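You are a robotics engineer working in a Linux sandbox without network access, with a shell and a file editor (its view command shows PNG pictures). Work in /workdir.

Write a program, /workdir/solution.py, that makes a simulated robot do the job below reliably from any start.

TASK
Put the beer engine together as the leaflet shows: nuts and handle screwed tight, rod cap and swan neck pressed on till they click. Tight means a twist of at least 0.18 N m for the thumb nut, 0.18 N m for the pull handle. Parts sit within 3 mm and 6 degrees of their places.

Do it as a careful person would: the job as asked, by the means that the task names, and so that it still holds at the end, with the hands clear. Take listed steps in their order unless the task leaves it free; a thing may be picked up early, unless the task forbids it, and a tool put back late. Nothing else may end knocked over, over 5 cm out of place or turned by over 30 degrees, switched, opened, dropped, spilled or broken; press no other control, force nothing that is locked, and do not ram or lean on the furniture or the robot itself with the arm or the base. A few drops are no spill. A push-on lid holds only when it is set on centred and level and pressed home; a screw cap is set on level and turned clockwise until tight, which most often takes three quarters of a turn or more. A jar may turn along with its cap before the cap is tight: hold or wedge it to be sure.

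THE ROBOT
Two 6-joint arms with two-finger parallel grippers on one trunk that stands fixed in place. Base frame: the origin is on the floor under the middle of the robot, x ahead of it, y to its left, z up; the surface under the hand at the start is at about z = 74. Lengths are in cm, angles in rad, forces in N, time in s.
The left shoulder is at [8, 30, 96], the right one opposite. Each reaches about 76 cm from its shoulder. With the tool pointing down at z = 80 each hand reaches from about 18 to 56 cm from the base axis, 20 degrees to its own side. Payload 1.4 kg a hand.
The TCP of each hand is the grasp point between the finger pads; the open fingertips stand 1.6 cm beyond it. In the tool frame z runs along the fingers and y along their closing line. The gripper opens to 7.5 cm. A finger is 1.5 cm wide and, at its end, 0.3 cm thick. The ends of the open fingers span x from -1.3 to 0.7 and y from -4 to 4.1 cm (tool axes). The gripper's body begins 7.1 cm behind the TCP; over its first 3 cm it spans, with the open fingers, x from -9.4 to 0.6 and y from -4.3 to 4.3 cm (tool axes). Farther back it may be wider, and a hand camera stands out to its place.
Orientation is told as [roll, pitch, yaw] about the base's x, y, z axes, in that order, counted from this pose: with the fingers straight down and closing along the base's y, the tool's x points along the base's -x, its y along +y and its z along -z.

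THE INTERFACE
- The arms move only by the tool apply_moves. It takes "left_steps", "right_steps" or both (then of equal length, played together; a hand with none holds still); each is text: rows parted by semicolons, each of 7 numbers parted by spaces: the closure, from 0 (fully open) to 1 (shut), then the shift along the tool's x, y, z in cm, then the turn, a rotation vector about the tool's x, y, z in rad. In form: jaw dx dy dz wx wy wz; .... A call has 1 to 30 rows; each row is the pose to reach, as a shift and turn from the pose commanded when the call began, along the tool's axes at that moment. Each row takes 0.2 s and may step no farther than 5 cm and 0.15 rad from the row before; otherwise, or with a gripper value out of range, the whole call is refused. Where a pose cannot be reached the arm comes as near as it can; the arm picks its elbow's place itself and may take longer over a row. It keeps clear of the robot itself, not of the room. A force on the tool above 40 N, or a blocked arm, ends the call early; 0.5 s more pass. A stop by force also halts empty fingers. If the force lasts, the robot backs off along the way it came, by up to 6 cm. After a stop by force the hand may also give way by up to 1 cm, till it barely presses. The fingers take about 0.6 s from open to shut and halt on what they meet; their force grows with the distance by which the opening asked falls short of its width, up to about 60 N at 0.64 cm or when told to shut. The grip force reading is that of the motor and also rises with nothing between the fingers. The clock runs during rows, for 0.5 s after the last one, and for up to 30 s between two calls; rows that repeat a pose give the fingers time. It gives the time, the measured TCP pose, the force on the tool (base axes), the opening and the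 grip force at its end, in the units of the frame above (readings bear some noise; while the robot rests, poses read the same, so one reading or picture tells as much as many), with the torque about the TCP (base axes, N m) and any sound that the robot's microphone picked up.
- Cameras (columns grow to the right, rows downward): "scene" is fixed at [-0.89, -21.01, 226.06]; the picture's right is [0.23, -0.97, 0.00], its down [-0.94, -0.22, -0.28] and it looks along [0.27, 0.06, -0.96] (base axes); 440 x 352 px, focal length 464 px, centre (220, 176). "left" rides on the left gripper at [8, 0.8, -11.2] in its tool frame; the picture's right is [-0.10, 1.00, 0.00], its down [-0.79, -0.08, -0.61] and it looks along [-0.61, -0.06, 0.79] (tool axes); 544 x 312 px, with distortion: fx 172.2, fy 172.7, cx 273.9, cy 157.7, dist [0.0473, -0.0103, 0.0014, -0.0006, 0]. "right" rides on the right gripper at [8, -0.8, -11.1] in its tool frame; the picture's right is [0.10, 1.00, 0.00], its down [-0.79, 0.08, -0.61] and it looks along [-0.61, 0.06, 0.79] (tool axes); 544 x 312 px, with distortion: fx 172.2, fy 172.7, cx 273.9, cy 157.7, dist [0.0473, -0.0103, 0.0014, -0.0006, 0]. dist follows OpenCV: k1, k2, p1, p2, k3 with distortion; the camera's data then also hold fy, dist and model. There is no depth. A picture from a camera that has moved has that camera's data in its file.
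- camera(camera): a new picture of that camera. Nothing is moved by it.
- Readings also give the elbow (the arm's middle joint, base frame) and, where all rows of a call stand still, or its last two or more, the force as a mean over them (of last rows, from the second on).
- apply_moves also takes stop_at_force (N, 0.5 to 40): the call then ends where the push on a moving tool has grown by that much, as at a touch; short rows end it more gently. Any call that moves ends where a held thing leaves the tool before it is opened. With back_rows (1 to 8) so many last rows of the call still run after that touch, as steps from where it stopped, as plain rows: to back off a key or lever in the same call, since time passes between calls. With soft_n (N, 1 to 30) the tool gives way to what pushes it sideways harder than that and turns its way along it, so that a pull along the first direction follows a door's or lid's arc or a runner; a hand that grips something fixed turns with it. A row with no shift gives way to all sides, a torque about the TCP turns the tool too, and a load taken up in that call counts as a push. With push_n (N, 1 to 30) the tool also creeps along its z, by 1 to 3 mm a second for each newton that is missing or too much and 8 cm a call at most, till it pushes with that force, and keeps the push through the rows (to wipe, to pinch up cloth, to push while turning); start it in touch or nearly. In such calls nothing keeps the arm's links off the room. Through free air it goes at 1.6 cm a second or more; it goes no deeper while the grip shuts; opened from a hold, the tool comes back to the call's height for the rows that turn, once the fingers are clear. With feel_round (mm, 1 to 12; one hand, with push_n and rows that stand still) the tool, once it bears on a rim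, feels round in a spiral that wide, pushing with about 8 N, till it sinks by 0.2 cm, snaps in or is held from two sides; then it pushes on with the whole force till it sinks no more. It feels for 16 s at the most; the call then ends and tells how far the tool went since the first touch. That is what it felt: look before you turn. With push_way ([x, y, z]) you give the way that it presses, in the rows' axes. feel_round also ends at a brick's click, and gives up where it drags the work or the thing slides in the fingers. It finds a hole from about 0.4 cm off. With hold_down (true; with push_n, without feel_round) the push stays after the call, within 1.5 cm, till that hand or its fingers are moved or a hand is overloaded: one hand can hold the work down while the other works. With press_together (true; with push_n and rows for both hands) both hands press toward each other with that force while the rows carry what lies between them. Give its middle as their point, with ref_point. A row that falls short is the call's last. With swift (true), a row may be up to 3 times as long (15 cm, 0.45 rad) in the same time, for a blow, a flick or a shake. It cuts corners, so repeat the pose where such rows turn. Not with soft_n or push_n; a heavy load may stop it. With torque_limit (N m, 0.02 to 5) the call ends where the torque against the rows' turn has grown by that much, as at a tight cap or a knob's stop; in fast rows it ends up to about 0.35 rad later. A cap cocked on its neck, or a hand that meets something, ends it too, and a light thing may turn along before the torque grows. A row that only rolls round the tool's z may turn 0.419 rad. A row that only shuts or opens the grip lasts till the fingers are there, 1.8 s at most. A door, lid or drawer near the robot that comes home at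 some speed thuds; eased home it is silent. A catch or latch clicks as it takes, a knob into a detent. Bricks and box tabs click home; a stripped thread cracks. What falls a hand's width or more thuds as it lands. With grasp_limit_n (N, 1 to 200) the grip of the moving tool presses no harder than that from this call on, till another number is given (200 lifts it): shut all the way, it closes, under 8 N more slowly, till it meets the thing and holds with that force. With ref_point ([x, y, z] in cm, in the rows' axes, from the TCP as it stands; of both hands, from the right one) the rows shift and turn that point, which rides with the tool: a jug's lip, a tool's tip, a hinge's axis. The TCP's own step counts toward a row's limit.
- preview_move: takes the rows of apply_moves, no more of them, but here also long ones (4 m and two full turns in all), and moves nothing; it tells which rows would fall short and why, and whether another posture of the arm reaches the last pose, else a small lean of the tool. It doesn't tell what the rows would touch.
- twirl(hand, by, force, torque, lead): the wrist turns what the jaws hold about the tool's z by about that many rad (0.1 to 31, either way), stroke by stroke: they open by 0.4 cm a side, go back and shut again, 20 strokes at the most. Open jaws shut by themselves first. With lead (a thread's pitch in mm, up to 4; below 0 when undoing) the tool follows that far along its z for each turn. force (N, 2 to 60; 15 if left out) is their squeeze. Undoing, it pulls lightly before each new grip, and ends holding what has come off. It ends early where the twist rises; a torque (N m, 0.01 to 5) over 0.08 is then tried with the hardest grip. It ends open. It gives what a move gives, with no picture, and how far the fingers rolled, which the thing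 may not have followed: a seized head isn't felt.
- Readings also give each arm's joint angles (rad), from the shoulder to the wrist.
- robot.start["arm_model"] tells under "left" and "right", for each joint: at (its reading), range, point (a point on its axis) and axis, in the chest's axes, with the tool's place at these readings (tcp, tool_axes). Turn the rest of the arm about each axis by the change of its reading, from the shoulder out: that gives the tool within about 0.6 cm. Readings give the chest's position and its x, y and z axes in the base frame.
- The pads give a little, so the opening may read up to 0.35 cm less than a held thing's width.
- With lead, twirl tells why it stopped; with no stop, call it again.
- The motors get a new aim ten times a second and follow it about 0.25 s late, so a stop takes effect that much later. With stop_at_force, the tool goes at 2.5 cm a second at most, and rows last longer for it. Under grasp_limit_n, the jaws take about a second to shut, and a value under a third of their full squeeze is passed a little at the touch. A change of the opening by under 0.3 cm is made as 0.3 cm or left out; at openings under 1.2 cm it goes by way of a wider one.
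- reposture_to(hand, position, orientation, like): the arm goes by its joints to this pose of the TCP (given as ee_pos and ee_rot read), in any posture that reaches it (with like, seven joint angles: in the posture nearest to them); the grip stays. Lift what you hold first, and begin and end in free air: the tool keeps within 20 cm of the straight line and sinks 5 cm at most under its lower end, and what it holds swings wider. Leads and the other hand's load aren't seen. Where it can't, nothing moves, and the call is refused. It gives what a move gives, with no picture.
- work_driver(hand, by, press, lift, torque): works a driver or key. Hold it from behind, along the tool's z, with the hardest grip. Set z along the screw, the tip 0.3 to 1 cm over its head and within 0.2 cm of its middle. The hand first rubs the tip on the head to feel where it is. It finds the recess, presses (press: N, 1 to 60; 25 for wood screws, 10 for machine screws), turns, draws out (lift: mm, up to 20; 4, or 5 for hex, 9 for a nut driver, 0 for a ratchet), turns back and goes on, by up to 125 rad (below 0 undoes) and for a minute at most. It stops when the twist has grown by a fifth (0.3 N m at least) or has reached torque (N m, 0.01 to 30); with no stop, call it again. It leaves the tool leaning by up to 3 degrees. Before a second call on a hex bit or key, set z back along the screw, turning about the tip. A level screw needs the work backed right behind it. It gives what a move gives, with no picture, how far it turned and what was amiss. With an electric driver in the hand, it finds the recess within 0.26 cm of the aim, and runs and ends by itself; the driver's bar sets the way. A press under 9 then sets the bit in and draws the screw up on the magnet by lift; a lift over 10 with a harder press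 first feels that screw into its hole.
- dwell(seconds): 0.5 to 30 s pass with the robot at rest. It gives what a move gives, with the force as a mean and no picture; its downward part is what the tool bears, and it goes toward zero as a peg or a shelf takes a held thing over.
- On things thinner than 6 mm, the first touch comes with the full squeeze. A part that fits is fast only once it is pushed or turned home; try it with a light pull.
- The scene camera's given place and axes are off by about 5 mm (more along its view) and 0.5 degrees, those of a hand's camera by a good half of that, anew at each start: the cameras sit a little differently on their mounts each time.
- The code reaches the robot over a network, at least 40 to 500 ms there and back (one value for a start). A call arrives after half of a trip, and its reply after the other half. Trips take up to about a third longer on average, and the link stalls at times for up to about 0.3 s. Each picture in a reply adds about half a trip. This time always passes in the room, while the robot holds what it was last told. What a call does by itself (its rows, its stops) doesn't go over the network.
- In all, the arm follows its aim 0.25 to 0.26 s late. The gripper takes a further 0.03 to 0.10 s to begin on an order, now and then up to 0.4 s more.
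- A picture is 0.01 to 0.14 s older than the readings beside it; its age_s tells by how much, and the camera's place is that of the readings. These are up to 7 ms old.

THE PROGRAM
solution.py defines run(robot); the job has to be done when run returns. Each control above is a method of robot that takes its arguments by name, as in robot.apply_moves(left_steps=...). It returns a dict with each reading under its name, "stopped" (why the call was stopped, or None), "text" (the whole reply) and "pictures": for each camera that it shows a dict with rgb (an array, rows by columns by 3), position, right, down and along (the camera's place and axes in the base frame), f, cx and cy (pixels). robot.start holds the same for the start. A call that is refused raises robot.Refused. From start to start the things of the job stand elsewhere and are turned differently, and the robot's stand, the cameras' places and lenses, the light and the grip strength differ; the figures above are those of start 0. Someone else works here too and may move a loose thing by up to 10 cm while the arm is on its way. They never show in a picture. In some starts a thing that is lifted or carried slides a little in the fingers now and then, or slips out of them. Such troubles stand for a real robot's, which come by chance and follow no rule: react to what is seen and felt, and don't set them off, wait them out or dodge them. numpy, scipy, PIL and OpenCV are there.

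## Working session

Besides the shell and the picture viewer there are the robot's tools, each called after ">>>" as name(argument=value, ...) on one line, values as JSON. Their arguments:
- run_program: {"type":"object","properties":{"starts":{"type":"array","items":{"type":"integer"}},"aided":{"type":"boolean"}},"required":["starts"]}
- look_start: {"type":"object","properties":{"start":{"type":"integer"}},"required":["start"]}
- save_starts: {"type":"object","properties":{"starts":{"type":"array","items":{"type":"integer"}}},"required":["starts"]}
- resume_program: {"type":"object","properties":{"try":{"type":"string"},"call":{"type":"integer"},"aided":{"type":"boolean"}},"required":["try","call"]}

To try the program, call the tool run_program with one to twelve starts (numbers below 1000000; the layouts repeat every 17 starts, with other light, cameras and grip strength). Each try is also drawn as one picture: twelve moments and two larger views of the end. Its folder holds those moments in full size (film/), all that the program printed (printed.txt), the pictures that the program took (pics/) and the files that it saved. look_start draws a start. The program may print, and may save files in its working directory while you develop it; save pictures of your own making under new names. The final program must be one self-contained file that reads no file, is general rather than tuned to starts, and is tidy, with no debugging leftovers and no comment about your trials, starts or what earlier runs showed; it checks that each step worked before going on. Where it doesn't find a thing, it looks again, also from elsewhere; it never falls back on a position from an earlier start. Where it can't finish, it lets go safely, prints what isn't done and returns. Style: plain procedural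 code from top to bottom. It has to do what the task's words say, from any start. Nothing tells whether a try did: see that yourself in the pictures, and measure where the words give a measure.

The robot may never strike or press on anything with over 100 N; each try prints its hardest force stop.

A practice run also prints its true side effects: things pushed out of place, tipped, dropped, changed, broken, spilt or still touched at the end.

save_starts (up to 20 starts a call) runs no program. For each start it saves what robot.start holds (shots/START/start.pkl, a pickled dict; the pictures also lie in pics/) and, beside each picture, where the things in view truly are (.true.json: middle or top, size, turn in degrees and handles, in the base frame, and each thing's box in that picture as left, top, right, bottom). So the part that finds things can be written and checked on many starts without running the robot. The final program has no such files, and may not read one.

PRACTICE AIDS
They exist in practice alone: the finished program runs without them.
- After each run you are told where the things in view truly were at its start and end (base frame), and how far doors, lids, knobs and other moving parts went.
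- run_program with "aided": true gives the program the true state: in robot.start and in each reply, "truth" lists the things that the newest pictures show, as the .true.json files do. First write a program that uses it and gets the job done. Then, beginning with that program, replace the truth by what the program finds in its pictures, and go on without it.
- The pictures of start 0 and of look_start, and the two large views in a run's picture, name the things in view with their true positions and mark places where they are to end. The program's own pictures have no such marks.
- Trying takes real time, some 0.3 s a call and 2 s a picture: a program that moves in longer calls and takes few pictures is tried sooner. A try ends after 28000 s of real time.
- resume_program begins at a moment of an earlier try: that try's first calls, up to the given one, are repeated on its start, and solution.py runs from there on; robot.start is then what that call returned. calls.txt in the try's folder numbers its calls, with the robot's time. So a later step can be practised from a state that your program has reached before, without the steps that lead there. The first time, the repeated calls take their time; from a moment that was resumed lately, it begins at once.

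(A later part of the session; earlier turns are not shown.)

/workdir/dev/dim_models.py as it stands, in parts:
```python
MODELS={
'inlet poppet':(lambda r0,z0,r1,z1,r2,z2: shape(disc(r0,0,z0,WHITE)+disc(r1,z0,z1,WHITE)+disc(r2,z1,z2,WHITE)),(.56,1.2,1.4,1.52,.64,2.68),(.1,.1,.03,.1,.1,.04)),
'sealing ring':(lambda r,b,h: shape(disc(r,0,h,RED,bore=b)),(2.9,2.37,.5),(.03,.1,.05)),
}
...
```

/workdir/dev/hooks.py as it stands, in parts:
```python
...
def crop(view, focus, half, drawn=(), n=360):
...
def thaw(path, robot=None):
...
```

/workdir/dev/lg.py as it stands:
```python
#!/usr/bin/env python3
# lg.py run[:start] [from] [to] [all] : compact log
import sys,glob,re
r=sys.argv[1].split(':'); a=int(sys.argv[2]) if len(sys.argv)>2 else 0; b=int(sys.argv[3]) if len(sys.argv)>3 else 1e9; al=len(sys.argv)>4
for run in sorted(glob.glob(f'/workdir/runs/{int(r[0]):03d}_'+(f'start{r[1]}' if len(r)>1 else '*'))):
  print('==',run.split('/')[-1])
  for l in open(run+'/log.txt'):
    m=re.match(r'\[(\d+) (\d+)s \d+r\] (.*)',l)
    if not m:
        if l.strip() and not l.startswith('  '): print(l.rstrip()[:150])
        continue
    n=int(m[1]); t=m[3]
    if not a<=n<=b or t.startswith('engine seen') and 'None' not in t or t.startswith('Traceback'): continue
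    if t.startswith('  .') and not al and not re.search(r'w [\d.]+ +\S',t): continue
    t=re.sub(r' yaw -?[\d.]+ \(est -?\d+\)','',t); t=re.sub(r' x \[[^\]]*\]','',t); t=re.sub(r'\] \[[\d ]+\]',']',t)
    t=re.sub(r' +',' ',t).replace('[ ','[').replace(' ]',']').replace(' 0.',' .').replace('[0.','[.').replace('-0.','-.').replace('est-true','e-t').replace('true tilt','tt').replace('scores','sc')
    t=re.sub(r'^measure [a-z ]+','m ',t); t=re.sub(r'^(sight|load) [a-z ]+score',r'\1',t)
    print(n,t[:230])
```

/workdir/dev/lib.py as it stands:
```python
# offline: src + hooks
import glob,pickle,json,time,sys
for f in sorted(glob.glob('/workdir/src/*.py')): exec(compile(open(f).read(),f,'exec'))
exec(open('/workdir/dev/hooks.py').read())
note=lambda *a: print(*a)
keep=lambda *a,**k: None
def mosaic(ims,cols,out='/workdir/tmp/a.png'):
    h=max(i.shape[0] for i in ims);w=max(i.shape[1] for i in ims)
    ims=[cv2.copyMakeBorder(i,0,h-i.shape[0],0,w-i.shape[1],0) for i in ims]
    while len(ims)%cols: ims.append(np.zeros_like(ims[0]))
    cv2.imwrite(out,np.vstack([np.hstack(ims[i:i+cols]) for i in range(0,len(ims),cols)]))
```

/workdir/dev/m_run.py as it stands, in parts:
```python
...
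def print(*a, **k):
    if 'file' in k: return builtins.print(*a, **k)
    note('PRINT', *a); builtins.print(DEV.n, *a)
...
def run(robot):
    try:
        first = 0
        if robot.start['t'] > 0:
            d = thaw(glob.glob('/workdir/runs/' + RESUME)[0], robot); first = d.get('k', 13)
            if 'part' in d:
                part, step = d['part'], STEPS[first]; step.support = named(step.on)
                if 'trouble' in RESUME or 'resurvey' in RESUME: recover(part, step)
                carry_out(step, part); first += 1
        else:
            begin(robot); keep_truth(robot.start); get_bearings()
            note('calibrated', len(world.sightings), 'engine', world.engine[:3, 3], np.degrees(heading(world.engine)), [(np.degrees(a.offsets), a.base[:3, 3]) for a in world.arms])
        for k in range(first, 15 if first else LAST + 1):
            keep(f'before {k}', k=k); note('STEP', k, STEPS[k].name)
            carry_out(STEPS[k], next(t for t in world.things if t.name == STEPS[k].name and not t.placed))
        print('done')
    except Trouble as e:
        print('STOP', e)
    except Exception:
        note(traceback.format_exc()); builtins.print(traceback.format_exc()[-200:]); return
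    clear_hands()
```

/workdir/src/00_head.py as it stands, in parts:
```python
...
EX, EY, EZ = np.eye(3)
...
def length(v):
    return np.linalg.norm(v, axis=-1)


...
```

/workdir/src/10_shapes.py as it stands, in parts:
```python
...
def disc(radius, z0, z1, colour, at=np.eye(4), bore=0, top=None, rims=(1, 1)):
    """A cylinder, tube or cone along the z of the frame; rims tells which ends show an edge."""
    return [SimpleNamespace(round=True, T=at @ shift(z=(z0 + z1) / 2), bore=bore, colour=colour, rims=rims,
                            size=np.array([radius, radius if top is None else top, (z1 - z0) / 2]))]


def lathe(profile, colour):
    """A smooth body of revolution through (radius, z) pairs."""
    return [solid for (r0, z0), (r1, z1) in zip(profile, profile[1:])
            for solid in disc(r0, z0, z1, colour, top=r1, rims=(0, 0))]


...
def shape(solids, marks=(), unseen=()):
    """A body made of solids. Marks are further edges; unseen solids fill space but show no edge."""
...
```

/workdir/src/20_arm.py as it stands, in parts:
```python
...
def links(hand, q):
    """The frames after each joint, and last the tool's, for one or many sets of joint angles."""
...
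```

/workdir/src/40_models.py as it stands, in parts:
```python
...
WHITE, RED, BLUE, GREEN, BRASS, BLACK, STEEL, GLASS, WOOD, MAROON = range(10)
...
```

```bash
cd /workdir && sed -i 's/builtins.print(traceback.format_exc()\[-200:\])/builtins.print(traceback.format_exc().strip().split("\\n")[-1][:150])/' dev/m_run.py; python3 dev/lg.py 35 | cut -c1-200 | head -70; python3 dev/lg.py 36 | cut -c1-200
```

```text
== 035_start9
827 STEP 13 pump clip
827 PLAN pump clip right score .58 final True width .34 tilt 70 az 86 G [-.87 -3.02 6.35]
829 sight .47 [35] stand [-.03 .07 .02] e-t [.01 -.02 .04] tt 0 z [74.0, 82.4]
831 sight .43 [162] stand [.1 .09 .06] e-t [-.05 -.03 .04] tt 0 z [74.0, 82.4]
833 sight .46 [155] stand [.13 .09 .07] e-t [-.06 -.03 .04] tt 0 z [74.0, 82.4]
837 load .50 [139] e-t [-.06 -.06 .13] tt 1 z [76.1, 84.6]
840 load .48 [138] e-t [.19 .09 .06] tt 9 z [93.5, 102.7]
842 INHAND pump clip [-.27 .03 .] [.1 -.8 .2]
842 m [8.57 .14 20.14] z[.5 -9.1] yaw-.3 sc [.44 .47 .19 .42 .48 .27] e-t [.21 .08 .04] tt 9 z [93.5, 102.7] | sup [8.54 . 13.55] z[. -.] yaw-.3
845 m [8.7 .16 19.29] z[-1. -9.7] yaw-.1 sc [.31 .46 .37 .43 .47 .31] e-t [.19 .15 -.03] tt 10 z [92.6, 101.9] | sup [8.57 .03 13.57] z[.2 -.1] yaw-.9
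848 m [8.54 -.06 19.17] z[.1 -9.5] yaw0.3 sc [.34 .45 .38 .43 .46 .32] e-t [.19 .13 .07] tt 10 z [92.5, 101.8] | sup [8.58 .04 13.61] z[.1 -.2] yaw-1.0
851 m [8.58 -.01 18.63] z[-.2 -10.2] yaw0.2 sc [.45 .47 .37 .43 .44 .32] e-t [.19 .11 .01] tt 10 z [91.9, 101.2] | sup [8.58 .03 13.62] z[.1 -.2] yaw-1.2
856 m [8.67 -.14 17.79] z[-.2 -9.8] yaw-.3 sc [.47 .46 .35 .42 .45 .33] e-t [.19 .13 .07] tt 10 z [91.1, 100.3] | sup [8.59 .06 13.62] z[.1 -.2] yaw-1.2
859 m [8.55 .02 17.85] z[-.1 -9.9] yaw0.1 sc [.45 .47 .36 .42 .42 .33] e-t [.24 .13 .04] tt 10 z [91.2, 100.4] | sup [8.6 .06 13.61] z[.2 -.2] yaw-1.1
864 m [8.6 .1 16.91] z[.4 -10.2] yaw0.6 sc [.46 .4 .36 .43 .48 .37] e-t [.2 .05 .09] tt 10 z [90.2, 99.5] | sup [8.61 .09 13.62] z[.2 -.2] yaw-1.1
873 m [8.57 .15 16.63] z[.2 -10.7] yaw0.7 sc [.45 .41 .38 .46 .47 .39] e-t [.21 .08 -.01] tt 10 z [89.9, 99.2] | sup [8.62 .09 13.63] z[.1 -.2] yaw-1.0
873 SEATED pump clip .24 [8.57 .15 16.63] z[.2 -10.7] yaw0.7
878 CHECK pump clip [8.6 .16 15.86] z[.1 -3.1] yaw0.4 sc [.35 .15] e-t [.77 .07 -.5] tt 10 z [89.9, 99.1]
878 STEP 14 pull handle
878 PLAN pull handle right score 1.09 final True width 3.6 tilt 70 az 40 G [-.73 . 13.05]
880 sight .41 [112] stand [-.25 .03 -.02] e-t [.11 -.01 .] tt 0 z [76.0, 95.0]
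882 sight .52 [182] stand [-.03 -.06 -.06] e-t [.01 .02 .] tt 0 z [76.0, 95.0]
884 sight .44 [175] stand [.04 -.08 -.06] e-t [-.02 .03 .] tt 0 z [76.0, 95.0]
888 load .48 [168] e-t [.21 -.19 .16] tt 2 z [78.7, 97.9]
891 load .57 [159] e-t [.4 .21 .27] tt 2 z [92.7, 111.9]
893 engine seen right None
893 engine seen left None
893 INHAND pull handle [.09 .02 .12] [-.1 -.9 -.7]
893 m [8.93 -.66 19.06] z[-.3 1.8] yaw129.8 sc [.01 .49 . .17 .45 .21] e-t [.24 .09 .16] tt 2 z [92.7, 111.9] | sup [8.61 .1 13.62] z[.1 -.2] yaw-1.0
896 m [8.87 -.33 19.01] z[-1.5 2.1] yaw130.2 sc [.03 .55 . .17 .44 .22] e-t [.32 .06 .1] tt 3 z [92.7, 111.9] | sup [8.6 .12 13.61] z[.1 -.2] yaw-.9
899 m [9.08 -.26 19.02] z[-2.1 2.] yaw130.2 sc [.02 .56 . .17 .43 .2] e-t [.36 -.15 .11] tt 3 z [92.7, 111.9] | sup [8.59 .13 13.6] z[.1 -.2] yaw-.9
902 m [8.97 -.28 19.02] z[-1.7 1.9] yaw130.0 sc [.04 .58 . .17 .43 .22] e-t [.32 -. .11] tt 3 z [92.7, 111.9] | sup [8.59 .15 13.6] z[.1 -.2] yaw-.8
908 m [9.04 -.25 18.71] z[-2.9 2.] yaw130.5 sc [.05 .57 . .17 .39 .23] e-t [.37 -.08 -.21] tt 4 z [92.7, 111.9] | sup [8.58 .16 13.58] z[.1 -.2] yaw-.8
908 SEATED pull handle 1.66 [9.04 -.25 18.71] z[-2.9 2.] yaw130.5
916 m [9.1 -.22 19.01] z[-2.8 1.7] yaw130.3 sc [.05 .59 . .18 .43 .21] e-t [.36 -.16 .1] tt 3 z [92.7, 111.9] | sup [8.57 .16 13.58] z[.1 -.2] yaw-.8
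920 CHECK pull handle [9.09 -.3 18.85] z[-3.2 1.3] yaw130.3 sc [.07 .31] e-t [2.9 1.82 .53] tt 17 z [91.9, 111.6]
933 CHECK pull handle [8.67 -.28 18.15] z[-1.4 1.5] yaw130.3 sc [.06 .26] e-t [2.37 -.66 .24] tt 14 z [91.5, 111.1]
946 CHECK pull handle [8.77 -.08 17.83] z[-1.6 .2] yaw130.3 sc [.12 .25] e-t [2.34 -.72 -.08] tt 14 z [91.5, 111.1]
959 CHECK pull handle [8.81 -.03 17.65] z[-1.8 .1] yaw130.3 sc [.11 .29] e-t [2.38 -.72 -.25] tt 14 z [91.5, 111.1]
972 CHECK pull handle [8.84 .03 17.29] z[-1.5 .] yaw130.3 sc [.11 .25] e-t [2.43 -.81 -.62] tt 14 z [91.5, 111.1]
985 CHECK pull handle [8.93 .08 17.13] z[-1.8 -.1] yaw130.3 sc [.12 .3] e-t [2.45 -.86 -.77] tt 14 z [91.5, 111.0]
994 CHECK pull handle [8.89 .04 16.99] z[-1.5 .2] yaw130.3 sc [.12 .27] e-t [2.47 -.85 -.92] tt 14 z [91.5, 111.0]
1046 PRINT pull handle: the pull handle does not get tight
1076 engine seen left None
1076 engine seen left None
1076 engine seen left None
1076 engine seen left None
1076 engine seen right None
1076 engine seen right None
1076 engine seen left None
1076 engine seen left None
1076 engine seen left None
1076 engine seen left None
1076 engine seen right None
1076 engine seen right None
1076 TRUE {'name': 'pull handle', 'centre': [62.0, -10.9, 101.2], 'size': [3.7, 3.7, 19.0], 'yaw': -158.0, 'tilt': 0, 'foot_top_z': [91.7, 110.7]}
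SystemError: stub cannot
== 036_start12
2  . r 5 at [39.81 -30.02 174.99] F [-1 0 -1] w 7.49 right hand out of reach, approached as far as the arm can: row 5 (row 5: joint 4 at its end (1 is at the shoulder); short by 1.1 cm and .0 rad)
48 engine seen right None
48 engine seen right None
61 calibrated 25 engine [57.11 -2.44 74.] -89.42576971201916 [(array([.41, .03, . , 2.54, 1.25, 1.91]), array([.62, -.58, -.14])), (array([.17, .64, -.82, -.23, -.68, .76]), array([-.41, -.34, .26]))]
61 STEP 0 sealing ring
61 PLAN sealing ring left score .35 final True width .53 tilt 53 az -93 G [-.95 -2.63 1.51]
64 sight .60 [118] stand [-.28 .3 -.36] e-t [.12 -.13 .] tt 0 z [76.8, 77.3]
66 sight .51 [73] stand [-.26 .22 -.47] e-t [.11 -.09 .] tt 0 z [76.8, 77.3]
68 sight .37 [51] stand [-.25 .19 -.52] e-t [.11 -.08 .] tt 0 z [76.8, 77.3]
73 load .55 [83] e-t [.77 -.4 .11] tt 1 z [79.0, 79.6]
76 load .53 [83] e-t [.73 .03 .23] tt 10 z [78.9, 80.5]
78 INHAND sealing ring [-.08 .01 -.24] [-.5 .2 .3]
78 m [.02 -.28 5.33] z[.2 9.9] yaw4.8 sc [.48 .5 .45 .44] e-t [.18 .04 -.13] tt 10 z [78.9, 80.5] 
81 m [.08 -.09 4.29] z[.5 10.1] yaw4.7 sc [.48 .46 .44 .52] e-t [.16 .08 -.16] tt 11 z [77.9, 79.5] 
84 m [.23 .13 4.66] z[-. 9.8] yaw4.7 sc [.5 .46 .46 .51] e-t [.18 .04 -.1] tt 11 z [78.2, 79.8] 
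87 m [-.06 .21 4.15] z[-. 10.1] yaw5.2 sc [.47 .49 .44 .52] e-t [.16 .12 -.11] tt 11 z [77.7, 79.3] 
92 m [-.01 .29 3.63] z[-.5 10.4] yaw5.0 sc [.47 .53 .47 .43] e-t [.15 .08 -.13] tt 11 z [77.2, 78.8] 
92 SEATED sealing ring .03 [-.01 .29 3.63] z[-.5 10.4] yaw5.0
97 CHECK sealing ring [-.01 -.02 2.06] z[-.3 -.1] yaw-.0 sc [.65 .36] e-t [.1 .07 -.09] tt 0 z [76.2, 76.7]
97 STEP 1 inlet poppet
97 PLAN inlet poppet left score .75 final True width 1.28 tilt 50 az -75 G [-.95 . 3.21]
100 sight .55 [87] stand [.36 -.26 .01] e-t [-.15 .11 .] tt 0 z [74.0, 76.7]
102 PRINT inlet poppet: the inlet poppet is not where it was
130 engine seen left None
130 engine seen left None
130 TRUE {'name': 'inlet poppet', 'centre': [27.6, 42.0, 75.2], 'size': [2.8, 2.8, 2.7], 'yaw': -124.0, 'tilt': 55, 'foot_top_z': [72.9, 77.5]}
SystemError: stub cannot
```

```bash
cd /workdir && cat dev/sn.py; ls runs/035_start9/snaps | tail -22 | tr '\n' ' '; python3 - <<'E'
import cv2,glob,numpy as np
fs=[glob.glob(f'/workdir/runs/035_start9/snaps/{n:04d}_*')[0] for n in (878,893,908,916,920,933,972,994)]
ims=[cv2.imread(f) for f in fs]
cv2.imwrite('/workdir/tmp/a.png',np.vstack([np.hstack(ims[i:i+2]) for i in range(0,8,2)]))
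E
```

```text
#!/usr/bin/env python3
# sn.py run from to [pattern] [scale] -> tmp/a.png mosaic of snaps
import sys,glob,cv2,numpy as np,os
r=sys.argv[1].split(":"); run=glob.glob(f"/workdir/runs/{int(r[0]):03d}_"+(f"start{r[1]}" if len(r)>1 else "*"))[0]; a,b=int(sys.argv[2]),int(sys.argv[3]); pat=sys.argv[4] if len(sys.argv)>4 else ''; sc=float(sys.argv[5]) if len(sys.argv)>5 else 1
fs=[f for f in sorted(glob.glob(run+'/snaps/*.jpg')) if a<=int(os.path.basename(f)[:4])<=b and pat in os.path.basename(f)]
tiles=[]
for f in fs:
    im=cv2.imread(f); tiles+=[im[:,i:i+360] for i in range(0,im.shape[1],360)]
cols=4 if len(tiles)<=16 else 6
while len(tiles)%cols: tiles.append(np.zeros_like(tiles[0]))
im=np.vstack([np.hstack(tiles[i:i+cols]) for i in range(0,len(tiles),cols)])
if cols==6: sc*=.75
cv2.imwrite('/workdir/tmp/a.png',cv2.resize(im,None,fx=sc,fy=sc,interpolation=cv2.INTER_AREA)); print(len(fs),im.shape)
0859_1_measure_pump_clip.jpg 0864_2_measure_pump_clip.jpg 0873_3_measure_pump_clip.jpg 0878_4_check_pump_clip.jpg 0880_5_sight_pull_handle.jpg 0882_6_sight_pull_handle.jpg 0884_7_sight_pull_handle.jpg 0888_8_load_pull_handle.jpg 0891_9_load_pull_handle.jpg 0893_0_measure_pull_handle.jpg 0896_1_measure_pull_handle.jpg 0899_2_measure_pull_handle.jpg 0902_3_measure_pull_handle.jpg 0908_4_measure_pull_handle.jpg 0916_5_measure_pull_handle.jpg 0920_6_check_pull_handle.jpg 0933_7_check_pull_handle.jpg 0946_8_check_pull_handle.jpg 0959_9_check_pull_handle.jpg 0972_0_check_pull_handle.jpg 0985_1_check_pull_handle.jpg 0994_2_check_pull_handle.jpg 
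```

View /workdir/tmp/a.png

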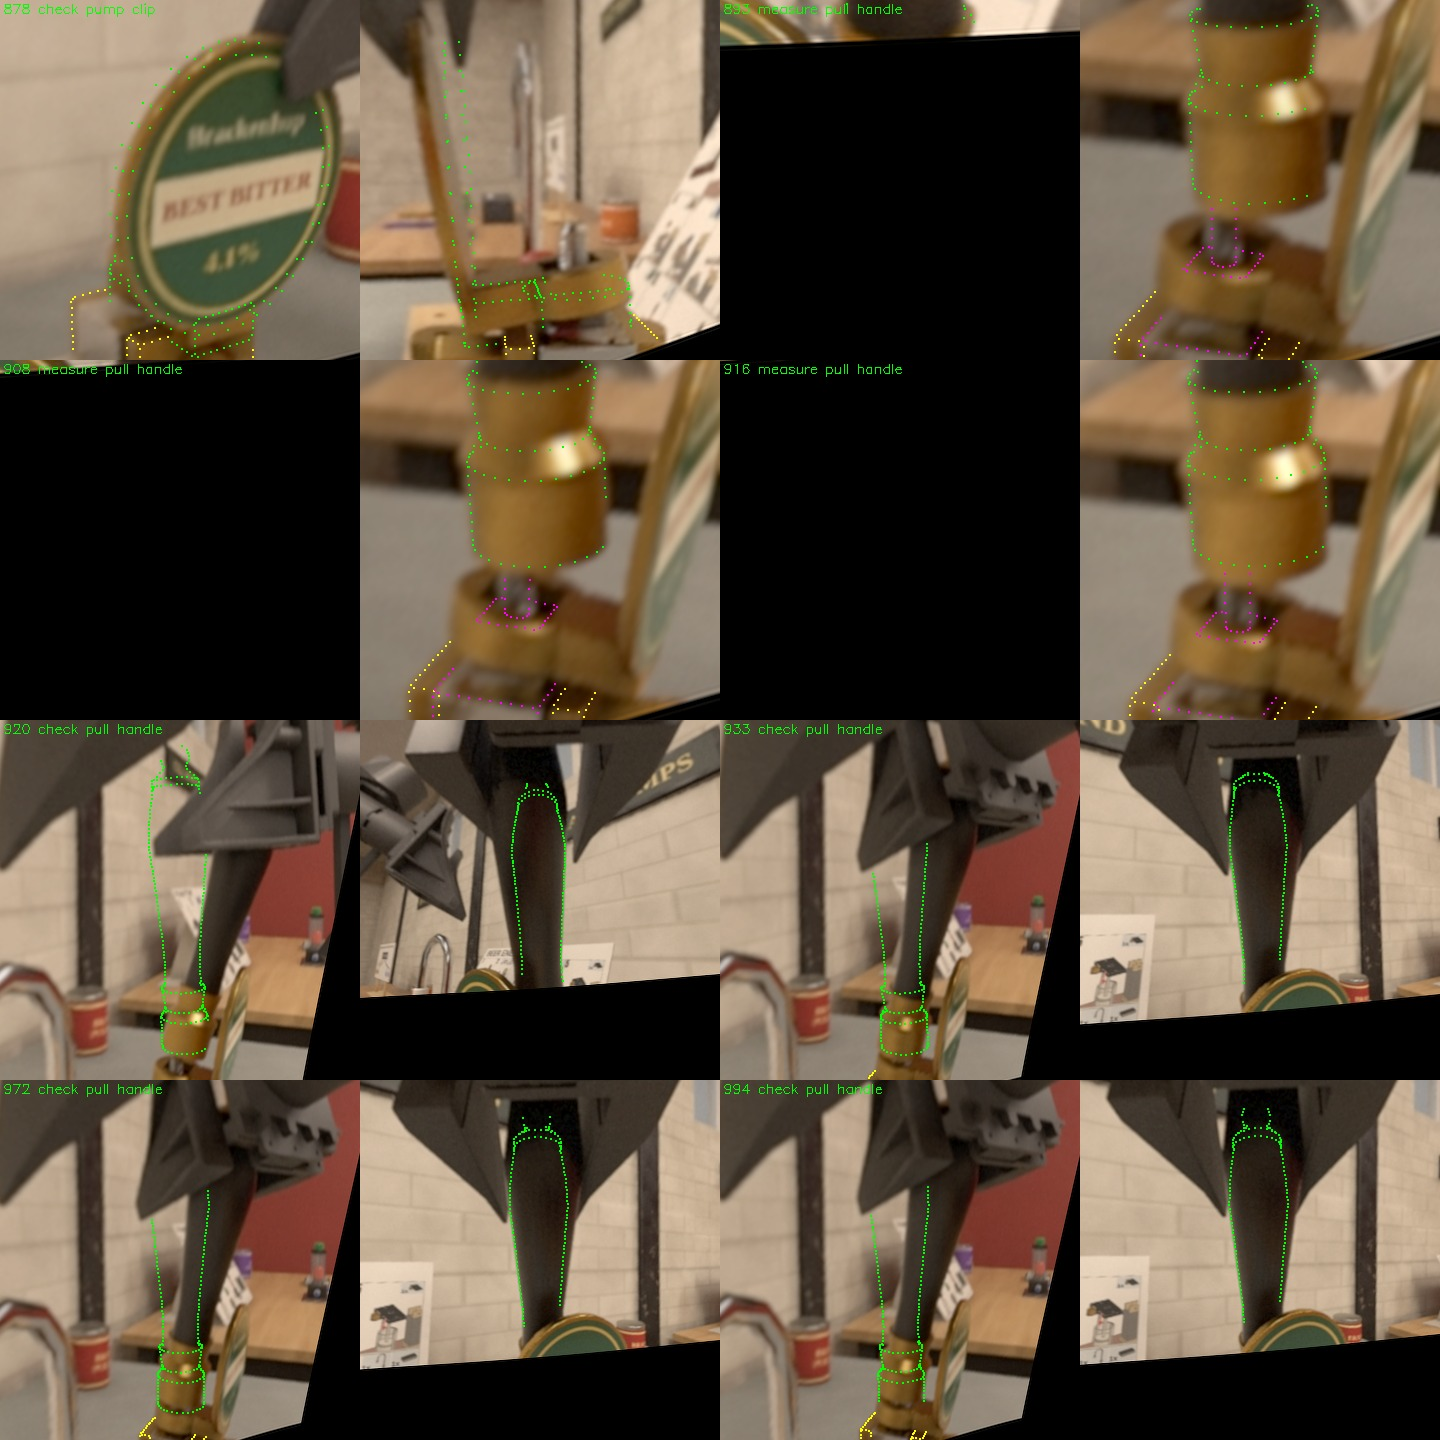

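```bash
cd /workdir && python3 dev/lg.py 35 873 916 all | grep -E '^[0-9]+  \.' | cut -c1-130 | head -30; cat dev/dims.py dev/dim_models.py | cut -c1-260; cat > tmp/h.py <<'E'
exec(open('/workdir/dev/lib.py').read())
ims=[]
for pat,k,half,dz in (('0888*',0,4,1.5),('0893*',1,3,1),('0994*',0,4,0),('0893*',1,7,12),('0878*check*',0,6,3),('0878*check*',1,3,1)):
    d=thaw(sorted(glob.glob('/workdir/runs/035_start9/ck/'+pat))[-1] if 'check' in pat else [f for f in glob.glob('/workdir/runs/035_start9/ck/'+pat) if '_v_' in f][0])
    v=d['views'][k]; ims.append(crop(v,d['part'].T[:3,3]+dz*EZ,half,n=420))
mosaic(ims,3)
E
python3 tmp/h.py
```

```text
874  . r 1 at [7.58 -3.9 22.22] F [8 0 -1] w .35 
875  . r 1 at [7.61 -3.81 22.43] F [-3 0 -1] w 1.04 
876  . r 4 at [10.74 -3.97 23.85] F [-4 2 -1] w 1.04 
879  . r 26 at [32.52 -13.11 23.2] F [2 0 2] w 5.05 
881  . r 2 at [32.57 -13.08 16.34] F [-3 -1 2] w 5.05 
883  . r 3 at [34.41 -11.23 15.28] F [-2 0 -1] w 5.05 
885  . r 2 at [34.84 -10.95 15.13] F [-4 0 2] w 5.05 
886  . r 1 {'grasp_limit_n': 55} at [34.87 -10.87 15.22] F [-1 0 0] w 3.63 
887  . r 4 at [34.78 -11.37 18.16] F [0 0 -5] w 3.63 
889  . r 15 at [9.39 -.75 32.29] F [5 0 1] w 3.63 
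890  . l 7 at [-10.52 2.14 31.21] F [7 -2 3] w 7.5 
894  . r 5 at [9.07 -.35 32.12] F [3 0 3] w 3.63 
897  . r 5 at [9.13 -.35 32.1] F [3 1 2] w 3.63 
900  . r 5 at [9.12 -.4 32.06] F [1 1 2] w 3.64 
903  . r 5 at [9. -.42 31.9] F [2 2 4] w 3.64 
904  . r 1 at [8.98 -.39 31.85] F [2 -1 4] w 3.64 
905  . r 1 at [8.96 -.41 31.68] F [1 -1 8] w 3.64 
906  . r 1 at [8.96 -.39 31.64] F [-3 0 7] w 3.64 
909  . r 5 at [8.96 -.4 31.84] F [1 0 3] w 3.64 
910  . r 1 at [8.88 -.41 31.66] F [-2 0 6] w 3.64 
911  . r 1 at [8.93 -.39 31.61] F [0 0 7] w 3.64 
912  . r 1 at [8.94 -.48 31.49] F [1 0 9] w 3.64 
913  . r 1 at [8.96 -.44 31.46] F [-1 0 8] w 3.64 
914  . r 1 at [9.01 -.39 31.98] F [2 0 -3] w 3.64 
# dims.py name [runs glob] : refit a part's dimensions from saved views
exec(open('/workdir/dev/lib.py').read())
exec(open('/workdir/dev/dim_models.py').read())
name=sys.argv[1]; make,p0,sd=MODELS[name]; p0=np.array(p0,float); sd=np.broadcast_to(sd,p0.shape)
fs=sorted(f for g in sys.argv[2:] for f in glob.glob(f'/workdir/runs/{g}*/ck/*_v_*{name.replace(" ","_")}.pkl'))
sight_=[f for f in fs if 'measure' not in f]; meas=[f for f in fs if 'measure' in f]
fs=sight_[::len(sight_)//24+1]+meas[::len(meas)//16+1]
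data=[]
for f in fs:
    d=thaw(f); part=d['part']
    data.append(dict(T=part.T@shift(z=float(os.environ.get('DZ',0))),x=np.zeros(6),views=[(v,cover(v,part)) for v in d['views']],f=f))
if os.environ.get('WIDE'):
    for D in data:
        r=fit(D['views'],make(*p0),D['T'],D['T']@pose(KINDS[name].middle),np.array([.2,.2,.25,.03,.03,.02]),10); D['T']=r.T; print(D['f'].split('/')[-1][:14],round(r.score,2),r.x[:6].round(1))
p=p0.copy(); n=len(p); sp=np.array([.1,.1,.1,.03,.03,.03])
for it,reach in enumerate((2.5,2,1.6,1.4,1.4,1.4)):
    body=make(*p); var=[make(*(p+1e-4*e)) for e in np.eye(n)]
    H=np.diag(1/sd**2); g=(p0-p)/sd**2; back=[]; sc=[]
    for D in data:
        T=D['T']@twist(D['x']); rows=[]
        for v,cov in D['views']:
            idx,pts,pix,nor=seen_edges(v,body,T,cov)
            if len(idx)<5: continue
            eye=carry(inverse(T),[v.T[:3,3]])[0]; base=outline(body,eye)[0]
            J=np.zeros((len(idx),n))
            for k,b in enumerate(var):
                o=outline(b,eye)[0]
                if len(o)==len(base): J[:,k]=np.sum((project(v,carry(T,o[idx]))-pix)*nor,1)/1e-4
            A=np.einsum('ni,nij->nj',nor,pixel_slopes(v,pts,pix,T)); off,cl=find_edges(v,pix,nor,reach)
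            w=.6*cl/(1+(off/(.5*reach))**2)**2; sc.append(np.sum(cl*np.exp(-(off/.9)**2))/(len(cl)+8))
            rows.append(np.column_stack([A,J,off,w]))
        if not rows: back.append(None); continue
        r=np.vstack(rows); A,J,off,w=r[:,:6],r[:,6:-2],r[:,-2],r[:,-1]
        Haa=A.T@(A*w[:,None])+np.diag(1/sp**2); Haj=A.T@(J*w[:,None]); ga=A.T@(w*off)-D['x']/sp**2
        S=np.linalg.solve(Haa,np.column_stack([Haj,ga])); H+=J.T@(J*w[:,None])-Haj.T@S[:,:-1]; g+=J.T@(w*off)-Haj.T@S[:,-1]; back.append(S)
    dp=np.linalg.solve(H,g); p+=dp
    for D,S in zip(data,back):
        if S is not None: D['x']+=S[:,-1]-S[:,:-1]@dp
    if it in (0,5): print('score',np.mean(sc).round(3))
import inspect
print(len(data),' '.join(f'{k}={a:.2f}({b:.2f}±{c:.2f})' for k,a,b,c in zip(inspect.signature(make).parameters,p,p0,np.sqrt(np.diag(np.linalg.inv(H))))))
body=make(*p); ims=[]
for D in data[::len(data)//8+1]:
    T=D['T']@twist(D['x'])
    for v,cov in D['views']: ims.append(crop(v,carry(T,[KINDS[name].middle])[0],max(1.8,.62*KINDS[name].span.max()),[(body,T,cov)],300))
mosaic(ims[:12],4)
MODELS={
'inlet poppet':(lambda r0,z0,r1,z1,r2,z2: shape(disc(r0,0,z0,WHITE)+disc(r1,z0,z1,WHITE)+disc(r2,z1,z2,WHITE)),(.56,1.2,1.4,1.52,.64,2.68),(.1,.1,.03,.1,.1,.04)),
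'sealing ring':(lambda r,b,h: shape(disc(r,0,h,RED,bore=b)),(2.9,2.37,.5),(.03,.1,.05)),
}
MODELS.update({
'pump cylinder':(lambda r,b,h: shape(disc(r,0,h,GLASS,bore=b)),(2.72,2.33,7.5),(.03,.1,.03)),
'piston':(lambda r,z0,z2,r1,z3,r2,z4: shape(disc(r,0,z0,WHITE)+disc(r,z0,z0+.38,BLACK)+disc(r,z0+.38,z2,WHITE)+disc(r1,z2,z3,STEEL)+disc(r2,z3,z4,STEEL)),(2.25,1.72,2.45,.49,9.7,.35,12.0),(.03,.1,.1,.05,.2,.05,.03)),
'cylinder head':(lambda a,b,h,c,w,o,r,bo,t,hr,s,sr: shape(box(-a,a,-b,b,0,h,BLACK)+box(-c,-a,-w,w,0,h,BLACK)+disc(r,0,t,BRASS,shift(-o),bore=bo),[circle(hr,shift(z=h))]+[circle(sr,shift(0,k*s,h)) for k in (-1,1)]),(2.79,5.49,1.38,3.7,1.1,4.58,1.18,.62,2.55,.75
'thumb nut':(lambda r0,z0,r1,z1,b: shape(disc(r0,0,z0,BRASS)+disc(r1,z0,z1,BRASS,bore=b)),(.8,.43,1.3,1.58,.28),(.15,.15,.03,.03,.1)),
'gland bush':(lambda r0,z0,r1,z1,b: shape(disc(r0,0,z0,BLUE,bore=b)+disc(r1,z0,z1,BLUE,bore=b)),(.7,.98,1.2,2.19,.52),(.1,.15,.03,.03,.1)),
'rocker arm':(lambda a,b,h,L,w,t,s,z1,r,z2,hr,hz,er: shape(box(-a,a,-b,b,0,h,STEEL)+box(-L,-a,-w,w,0,t,STEEL)+box(-s,s,-s,s,h,z1,STEEL)+disc(r,z1,z2,STEEL),[circle(hr,shift(0,k*b,hz)@SIDEWAYS) for k in (-1,1)]+[circle(er,shift(-POST,0,t))]),(2.15,1.2,2.35,9.75
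'rod cap':(lambda r,z0,r1,z1: shape(disc(r,0,z0,RED)+disc(r,z0,z1,RED,top=r1,rims=(0,0))),(.94,1.42,.36,1.8),(.03,.2,.2,.03)),
'pivot pin':(lambda r,z0,r1,z1: shape(disc(r,0,z0,STEEL)+disc(r1,z0,z1,BRASS)),(.39,4.35,.86,6.17),(.1,.2,.05,.04)),
'drip catcher':(lambda a,b,h: shape(box(-a,a,-b,b,0,h,STEEL)),(5,2.8,1.97),(.03,.03,.04)),
'swan neck':(lambda r0,z0,r1,z1,r,R,zb,zs,r2,ze: shape(disc(r1,z0,z1,STEEL)+pipe([(0,0,z1)]+[(R*np.cos(a)-R,0,zb+R*np.sin(a)) for a in np.linspace(0,np.pi,11)]+[(-2*R,0,zs)],r,STEEL)+disc(r2,ze,zs,WHITE,shift(-2*R))+disc(r0,0,z0,STEEL)),(.55,1.8,.88,3.62,.49,3
})
MODELS['cylinder head']=(lambda a,b,g,h,c,w,o,r,bo,o0,t,hr,s,sr,R: shape(box(-a,a,-b,b,g,h,BLACK)+box(-c,-a,-w,w,g,h,BLACK)+disc(r,o0,t,BRASS,shift(-o),bore=bo)+disc(R,0,g,BLACK,rims=(1,0)),[circle(hr,shift(z=h))]+[circle(sr,shift(0,k*s,h)) for k in (-1,1)]),(
def _clip(r,h,w,y0,y1,a,b,zc,s,ia,ib,tz):
    rims = [circle(a, shift(0, -y, zc) @ SIDEWAYS, b / a) for y in (y0, y1)] + [circle(ia, shift(0, -y1-.03, zc) @ SIDEWAYS, ib / ia)]
    square = loop([(-s, -s, h), (s, -s, h), (s, s, h), (-s, s, h)])
    oval = [q for z, k in ((zc-.7, .92), (zc, .985), (zc+.7, .92)) for q in disc(k*a, y0+.02, y1-.02, BRASS, shift(z=z) @ SIDEWAYS)]
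    return shape(disc(r, 0, h, BRASS) + box(-w, w, -y1, -1.1, 0, tz, BRASS), rims + square, oval)
MODELS['pump clip']=(_clip,(1.5,1.12,1,2.86,3.18,3.48,3.95,4.45,.79,3.2,3.65,1.12),(.05,.1,.1,.1,.05,.05,.15,.15,.1,.15,.15,.1))
MODELS['swan neck']=(MODELS['swan neck'][0],(.55,1.6,.86,3.42,.49,3.22,12.85,9.5,.76,8.1),MODELS['swan neck'][2])
MODELS['drip catcher']=(MODELS['drip catcher'][0],(5,2.8,1.97),(.1,.1,.1))
```

View /workdir/tmp/a.png

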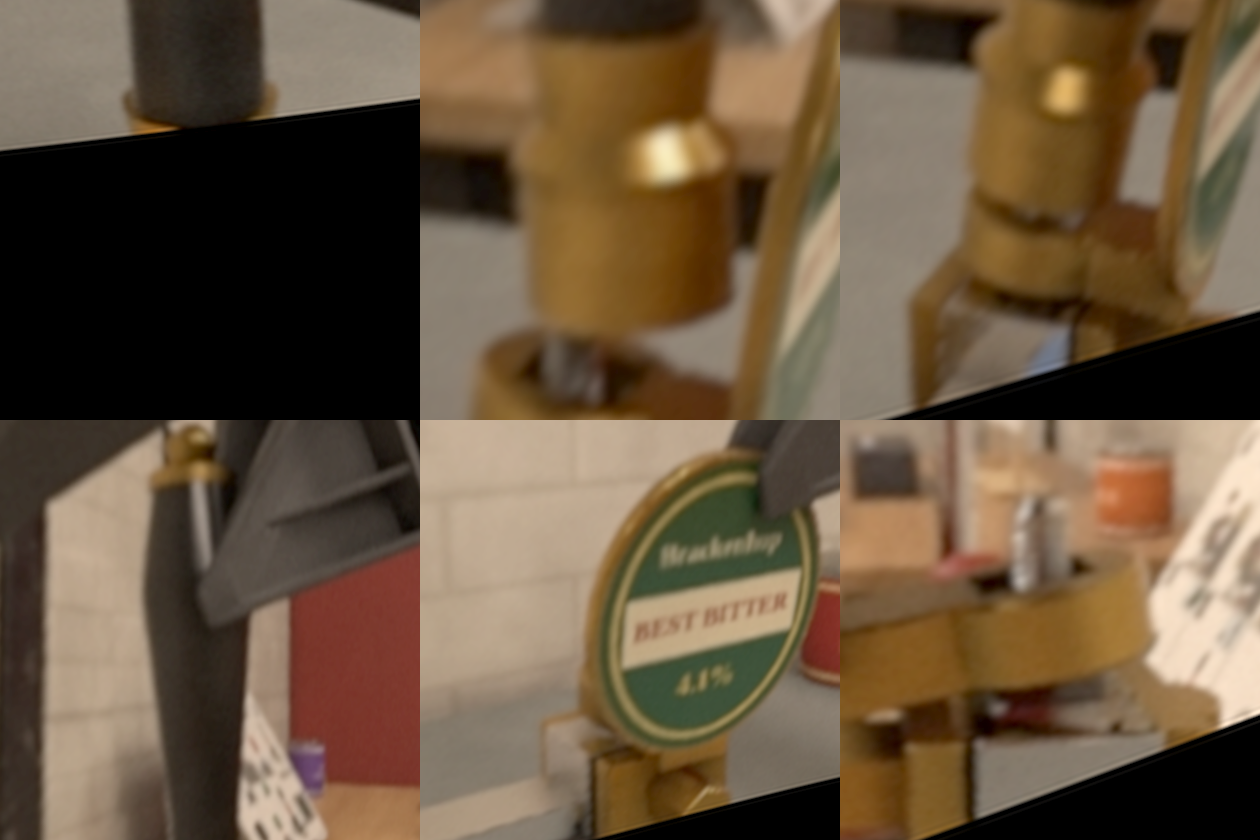

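```bash
cd /workdir && cat > tmp/s.py <<'E'
exec(open('/workdir/dev/lib.py').read())
for f in sorted(glob.glob('/workdir/runs/03[2-6]*/moves.txt')+glob.glob('/workdir/runs/02[5-9]*/moves.txt')):
    M=np.loadtxt(f,ndmin=2)
    if len(M)<30: continue
    for side in (0,1):
        m=M[(M[:,1]==side)&(M[:,3]>=6)&(M[:,3]<=30)]
        if len(m)<12: continue
        prev,aim,read=m[:,4:10],m[:,10:16],m[:,16:22]; ok=~np.isnan(m[:,4:22]).any(1); prev,aim,read,m=prev[ok],aim[ok],read[ok],m[ok]
        s=('left','right')[side]
        e=links(s,read)[-1][:,:3,3]-links(s,aim)[-1][:,:3,3]
        L=m[:,2]>0
        print(f.split('/')[-2],s,len(m),'free mean',e[~L].mean(0),'sd',e[~L].std(0),'min z',e[~L][:,2].min().round(2),'| load',e[L][:,2].round(1)[:14] )
E
python3 tmp/s.py; grep -h -E "SEATED thumb|CHECK thumb" runs/0[23]*/log.txt | cut -c1-170 | head -14
```

```text
026_start9 right 15 free mean [ 0.23 -0.01  0.2 ] sd [0.08 0.03 0.03] min z 0.1 | load []
[252 347s 295r] SEATED thumb nut 0.71 [-0.04  4.33 11.88] z[ 0.4 -0.1] yaw100.4
[403 491s 466r] CHECK thumb nut [-0.19  4.29 11.8 ] z[0.3 0.4] yaw80.5 scores [0.18 0.19] est-true [ 0.31  0.48 -0.11] true tilt 0 yaw -106.0 (est -9) z [85.9, 87.5]
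[304 460s 304r] CHECK thumb nut [-0.07  4.27 11.75] z[ 0.5 -0.5] yaw99.8 scores [0.04 0.35] est-true [ 0.28  0.35 -0.06] true tilt 0 yaw -159.0 (est 10) z [85.8, 87.4]
[274 386s 54r] CHECK thumb nut [-0.06  4.33 11.78] z[ 0.7 -0.2] yaw100.4 scores [0.06 0.32] est-true [ 0.34  0.34 -0.13] true tilt 0 yaw -22.0 (est 11) z [85.9, 87.5]
[315 397s 69r] CHECK thumb nut [-0.04  4.33 11.85] z[ 0.5 -0.2] yaw100.4 scores [0.   0.33] est-true [ 0.35  0.33 -0.16] true tilt 0 yaw -91.0 (est 11) z [86.0, 87.6]
[294 563s 251r] CHECK thumb nut [-0.    4.34 11.43] z[-0.3 -0.4] yaw100.0 scores [0.15 0.43] est-true [ 0.35  0.3  -0.08] true tilt 0 yaw 5.0 (est 10) z [85.5, 87.1]
[298 566s 255r] CHECK thumb nut [-0.03  4.34 11.46] z[ 0.1 -0.1] yaw100.0 scores [0.22 0.28] est-true [ 0.35  0.32 -0.05] true tilt 0 yaw 7.0 (est 10) z [85.5, 87.1]
[343 634s 336r] CHECK thumb nut [-0.07 -4.23 11.88] z[ 0.7 -0.4] yaw140.3 scores [0.11 0.31] est-true [ 0.37  0.32 -0.03] true tilt 0 yaw -132.0 (est 51) z [85.9, 87.5]
[350 662s 367r] CHECK thumb nut [-0.02 -4.25 11.79] z[ 0.7 -0.6] yaw140.3 scores [0.18 0.38] est-true [ 0.34  0.26 -0.02] true tilt 0 yaw -117.0 (est 51) z [85.8, 87.4]
[357 690s 397r] CHECK thumb nut [ 0.01 -4.24 11.68] z[ 0.6 -0.5] yaw140.3 scores [0.22 0.39] est-true [ 0.35  0.24 -0.03] true tilt 0 yaw -118.0 (est 51) z [85.7, 87.3]
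[364 718s 430r] CHECK thumb nut [ 0.01 -4.25 11.59] z[ 0.5 -0.3] yaw140.3 scores [0.28 0.4 ] est-true [ 0.34  0.23 -0.02] true tilt 0 yaw -108.0 (est 51) z [85.6, 87.2]
[371 745s 463r] CHECK thumb nut [ 0.02 -4.25 11.49] z[ 0.3 -0.4] yaw140.3 scores [0.32 0.43] est-true [ 0.34  0.22 -0.02] true tilt 0 yaw -92.0 (est 51) z [85.5, 87.1]
[412 869s 654r] CHECK thumb nut [-0.02 -4.29 11.36] z[ 0.3 -0.4] yaw140.3 scores [0.18 0.42] est-true [ 0.3   0.27 -0.05] true tilt 0 yaw 174.0 (est 51) z [85.4, 87.0]
[421 878s 378r] CHECK thumb nut [-0.01  4.36 11.37] z[-0.3  1.1] yaw100.0 scores [0.24 0.57] est-true [ 0.38  0.31 -0.14] true tilt 0 yaw 7.0 (est 10) z [85.5, 87.1]/workdir/tmp/s.py:12: RuntimeWarning: Mean of empty slice.
  print(f.split('/')[-2],s,len(m),'free mean',e[~L].mean(0),'sd',e[~L].std(0),'min z',e[~L][:,2].min().round(2),'| load',e[L][:,2].round(1)[:14] )
numpy/_core/_methods.py:136: RuntimeWarning: invalid value encountered in divide
  ret = um.true_divide(
numpy/_core/_methods.py:222: RuntimeWarning: Degrees of freedom <= 0 for slice
  ret = _var(a, axis=axis, dtype=dtype, out=out, ddof=ddof,
numpy/_core/_methods.py:180: RuntimeWarning: invalid value encountered in divide
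  arrmean = um.true_divide(arrmean, div, out=arrmean,
numpy/_core/_methods.py:211: RuntimeWarning: invalid value encountered in divide
  ret = um.true_divide(
Traceback (most recent call last):
  File "/workdir/tmp/s.py", line 12, in <module>
    print(f.split('/')[-2],s,len(m),'free mean',e[~L].mean(0),'sd',e[~L].std(0),'min z',e[~L][:,2].min().round(2),'| load',e[L][:,2].round(1)[:14] )
                                                                                        ~~~~~~~~~~~~~~^^
ValueError: zero-size array to reduction operation minimum which has no identity
```

```bash
cd /workdir && cat > tmp/s.py <<'E'
exec(open('/workdir/dev/lib.py').read())
rows=[]
for f in sorted(glob.glob('/workdir/runs/0[23]*/moves.txt')):
    M=np.loadtxt(f,ndmin=2)
    for side in (0,1):
        m=M[(M[:,1]==side)&(M[:,3]>=3)]
        m=m[~np.isnan(m[:,4:22]).any(1)]
        if not len(m): continue
        prev,aim,read=m[:,4:10],m[:,10:16],m[:,16:22]
        s=('left','right')[side]
        T=links(s,aim)[-1]; e=links(s,read)[-1][:,:3,3]-T[:,:3,3]; d=T[:,:3,3]-links(s,prev)[-1][:,:3,3]
        k=length(d)>.9
        rows.append(np.column_stack([m[:,2],aim-prev,read-aim,e,d,T[:,:3,3]])[k])
R=np.vstack(rows); print(len(R))
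dq,eq,e,d=R[:,1:7],R[:,7:13],R[:,13:16],R[:,16:19]
np.set_printoptions(precision=4)
for j in range(6):
    X=np.column_stack([np.ones(len(R)),np.tanh(dq[:,j]/.01),R[:,0]]); c=np.linalg.lstsq(X,eq[:,j],rcond=None)[0]
    print(j,c,'sd',eq[:,j].std().round(4),'->',(eq[:,j]-X@c).std().round(4))
np.set_printoptions(precision=2)
print('e mean',e.mean(0),'sd',e.std(0),'z pct',np.percentile(e[:,2],[0,2,10,50,90,100]))
for L in (0,1):
  for up in (0,1):
    k=(R[:,0]==L)&((d[:,2]>0)==up); print('load',L,'up',up,k.sum(),e[k].mean(0),e[k].std(0),e[k][:,2].min().round(2))
E
python3 tmp/s.py
```

```text
350
0 [-0.0001 -0.0002  0.0004] sd 0.0043 -> 0.0043
1 [-0.0011 -0.0021  0.0035] sd 0.0074 -> 0.0071
2 [ 0.0016 -0.0013 -0.0059] sd 0.0121 -> 0.0119
3 [-0.002  -0.0016  0.0112] sd 0.0093 -> 0.0086
4 [-0.0002 -0.0031  0.0005] sd 0.0047 -> 0.004
5 [ 0.0003 -0.0027  0.001 ] sd 0.0059 -> 0.0054
e mean [ 0.01 -0.01 -0.01] sd [0.14 0.12 0.15] z pct [-0.97 -0.29 -0.15  0.    0.14  0.64]
load 0 up 0 147 [ 0.02 -0.01  0.03] [0.14 0.13 0.12] -0.29
load 0 up 1 170 [ 0.01 -0.01 -0.02] [0.14 0.1  0.11] -0.38
load 1 up 0 22 [-0.09  0.01  0.02] [0.15 0.11 0.26] -0.96
load 1 up 1 11 [-0.07  0.04 -0.22] [0.24 0.12 0.31] -0.97
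```

```bash
cd /workdir && cat >> dev/dim_models.py <<'E'
def _handle(r0,rb,zb,rn,zn,rf,zf,g0,g1,g2,g3,zg,g4,zt,rt,kz,kr):
    grip=[(g0,zf),(g1,6.2),(g2,9.8),(g3,zg),(g4,zt)]
    knob=[(.6,kz-.7),(kr,kz),(.8*kr,kz+.55),(.3,19.0)]
    return shape(disc(r0,0,zb,BRASS,top=rb)+disc(rb,zb,zn,BRASS,top=rn,rims=(0,1))+disc(rn,zn,zf,BRASS,top=rf,rims=(0,1))+lathe(grip,BLACK)+disc(rt,zt,zt+.4,BRASS)+lathe(knob,BRASS))
MODELS['pull handle']=(_handle,(1.45,1.52,2.15,1.18,2.7,1.37,4.0,1.14,1.12,1.48,1.83,13.2,1.43,16.5,1.46,18.15,.89),(.1,.1,.3,.1,.3,.1,.3,.1,.1,.1,.05,.5,.1,.2,.1,.1,.1))
E
rm -f runs/035_start9/ck/09[2-9]*check_pull* ; DZ=-0.2 python3 dev/dims.py 'pull handle' 035
```

```text
score 0.491
score 0.548
11 r0=1.48(1.45±0.03) rb=1.67(1.52±0.04) zb=2.05(2.15±0.05) rn=1.18(1.18±0.03) zn=2.68(2.70±0.05) rf=1.34(1.37±0.02) zf=3.99(4.00±0.04) g0=1.13(1.14±0.01) g1=1.09(1.12±0.01) g2=1.46(1.48±0.01) g3=1.82(1.83±0.01) zg=13.53(13.20±0.11) g4=1.41(1.43±0.02) zt=16.51(16.50±0.04) rt=1.43(1.46±0.01) kz=18.15(18.15±0.08) kr=0.88(0.89±0.04)
```

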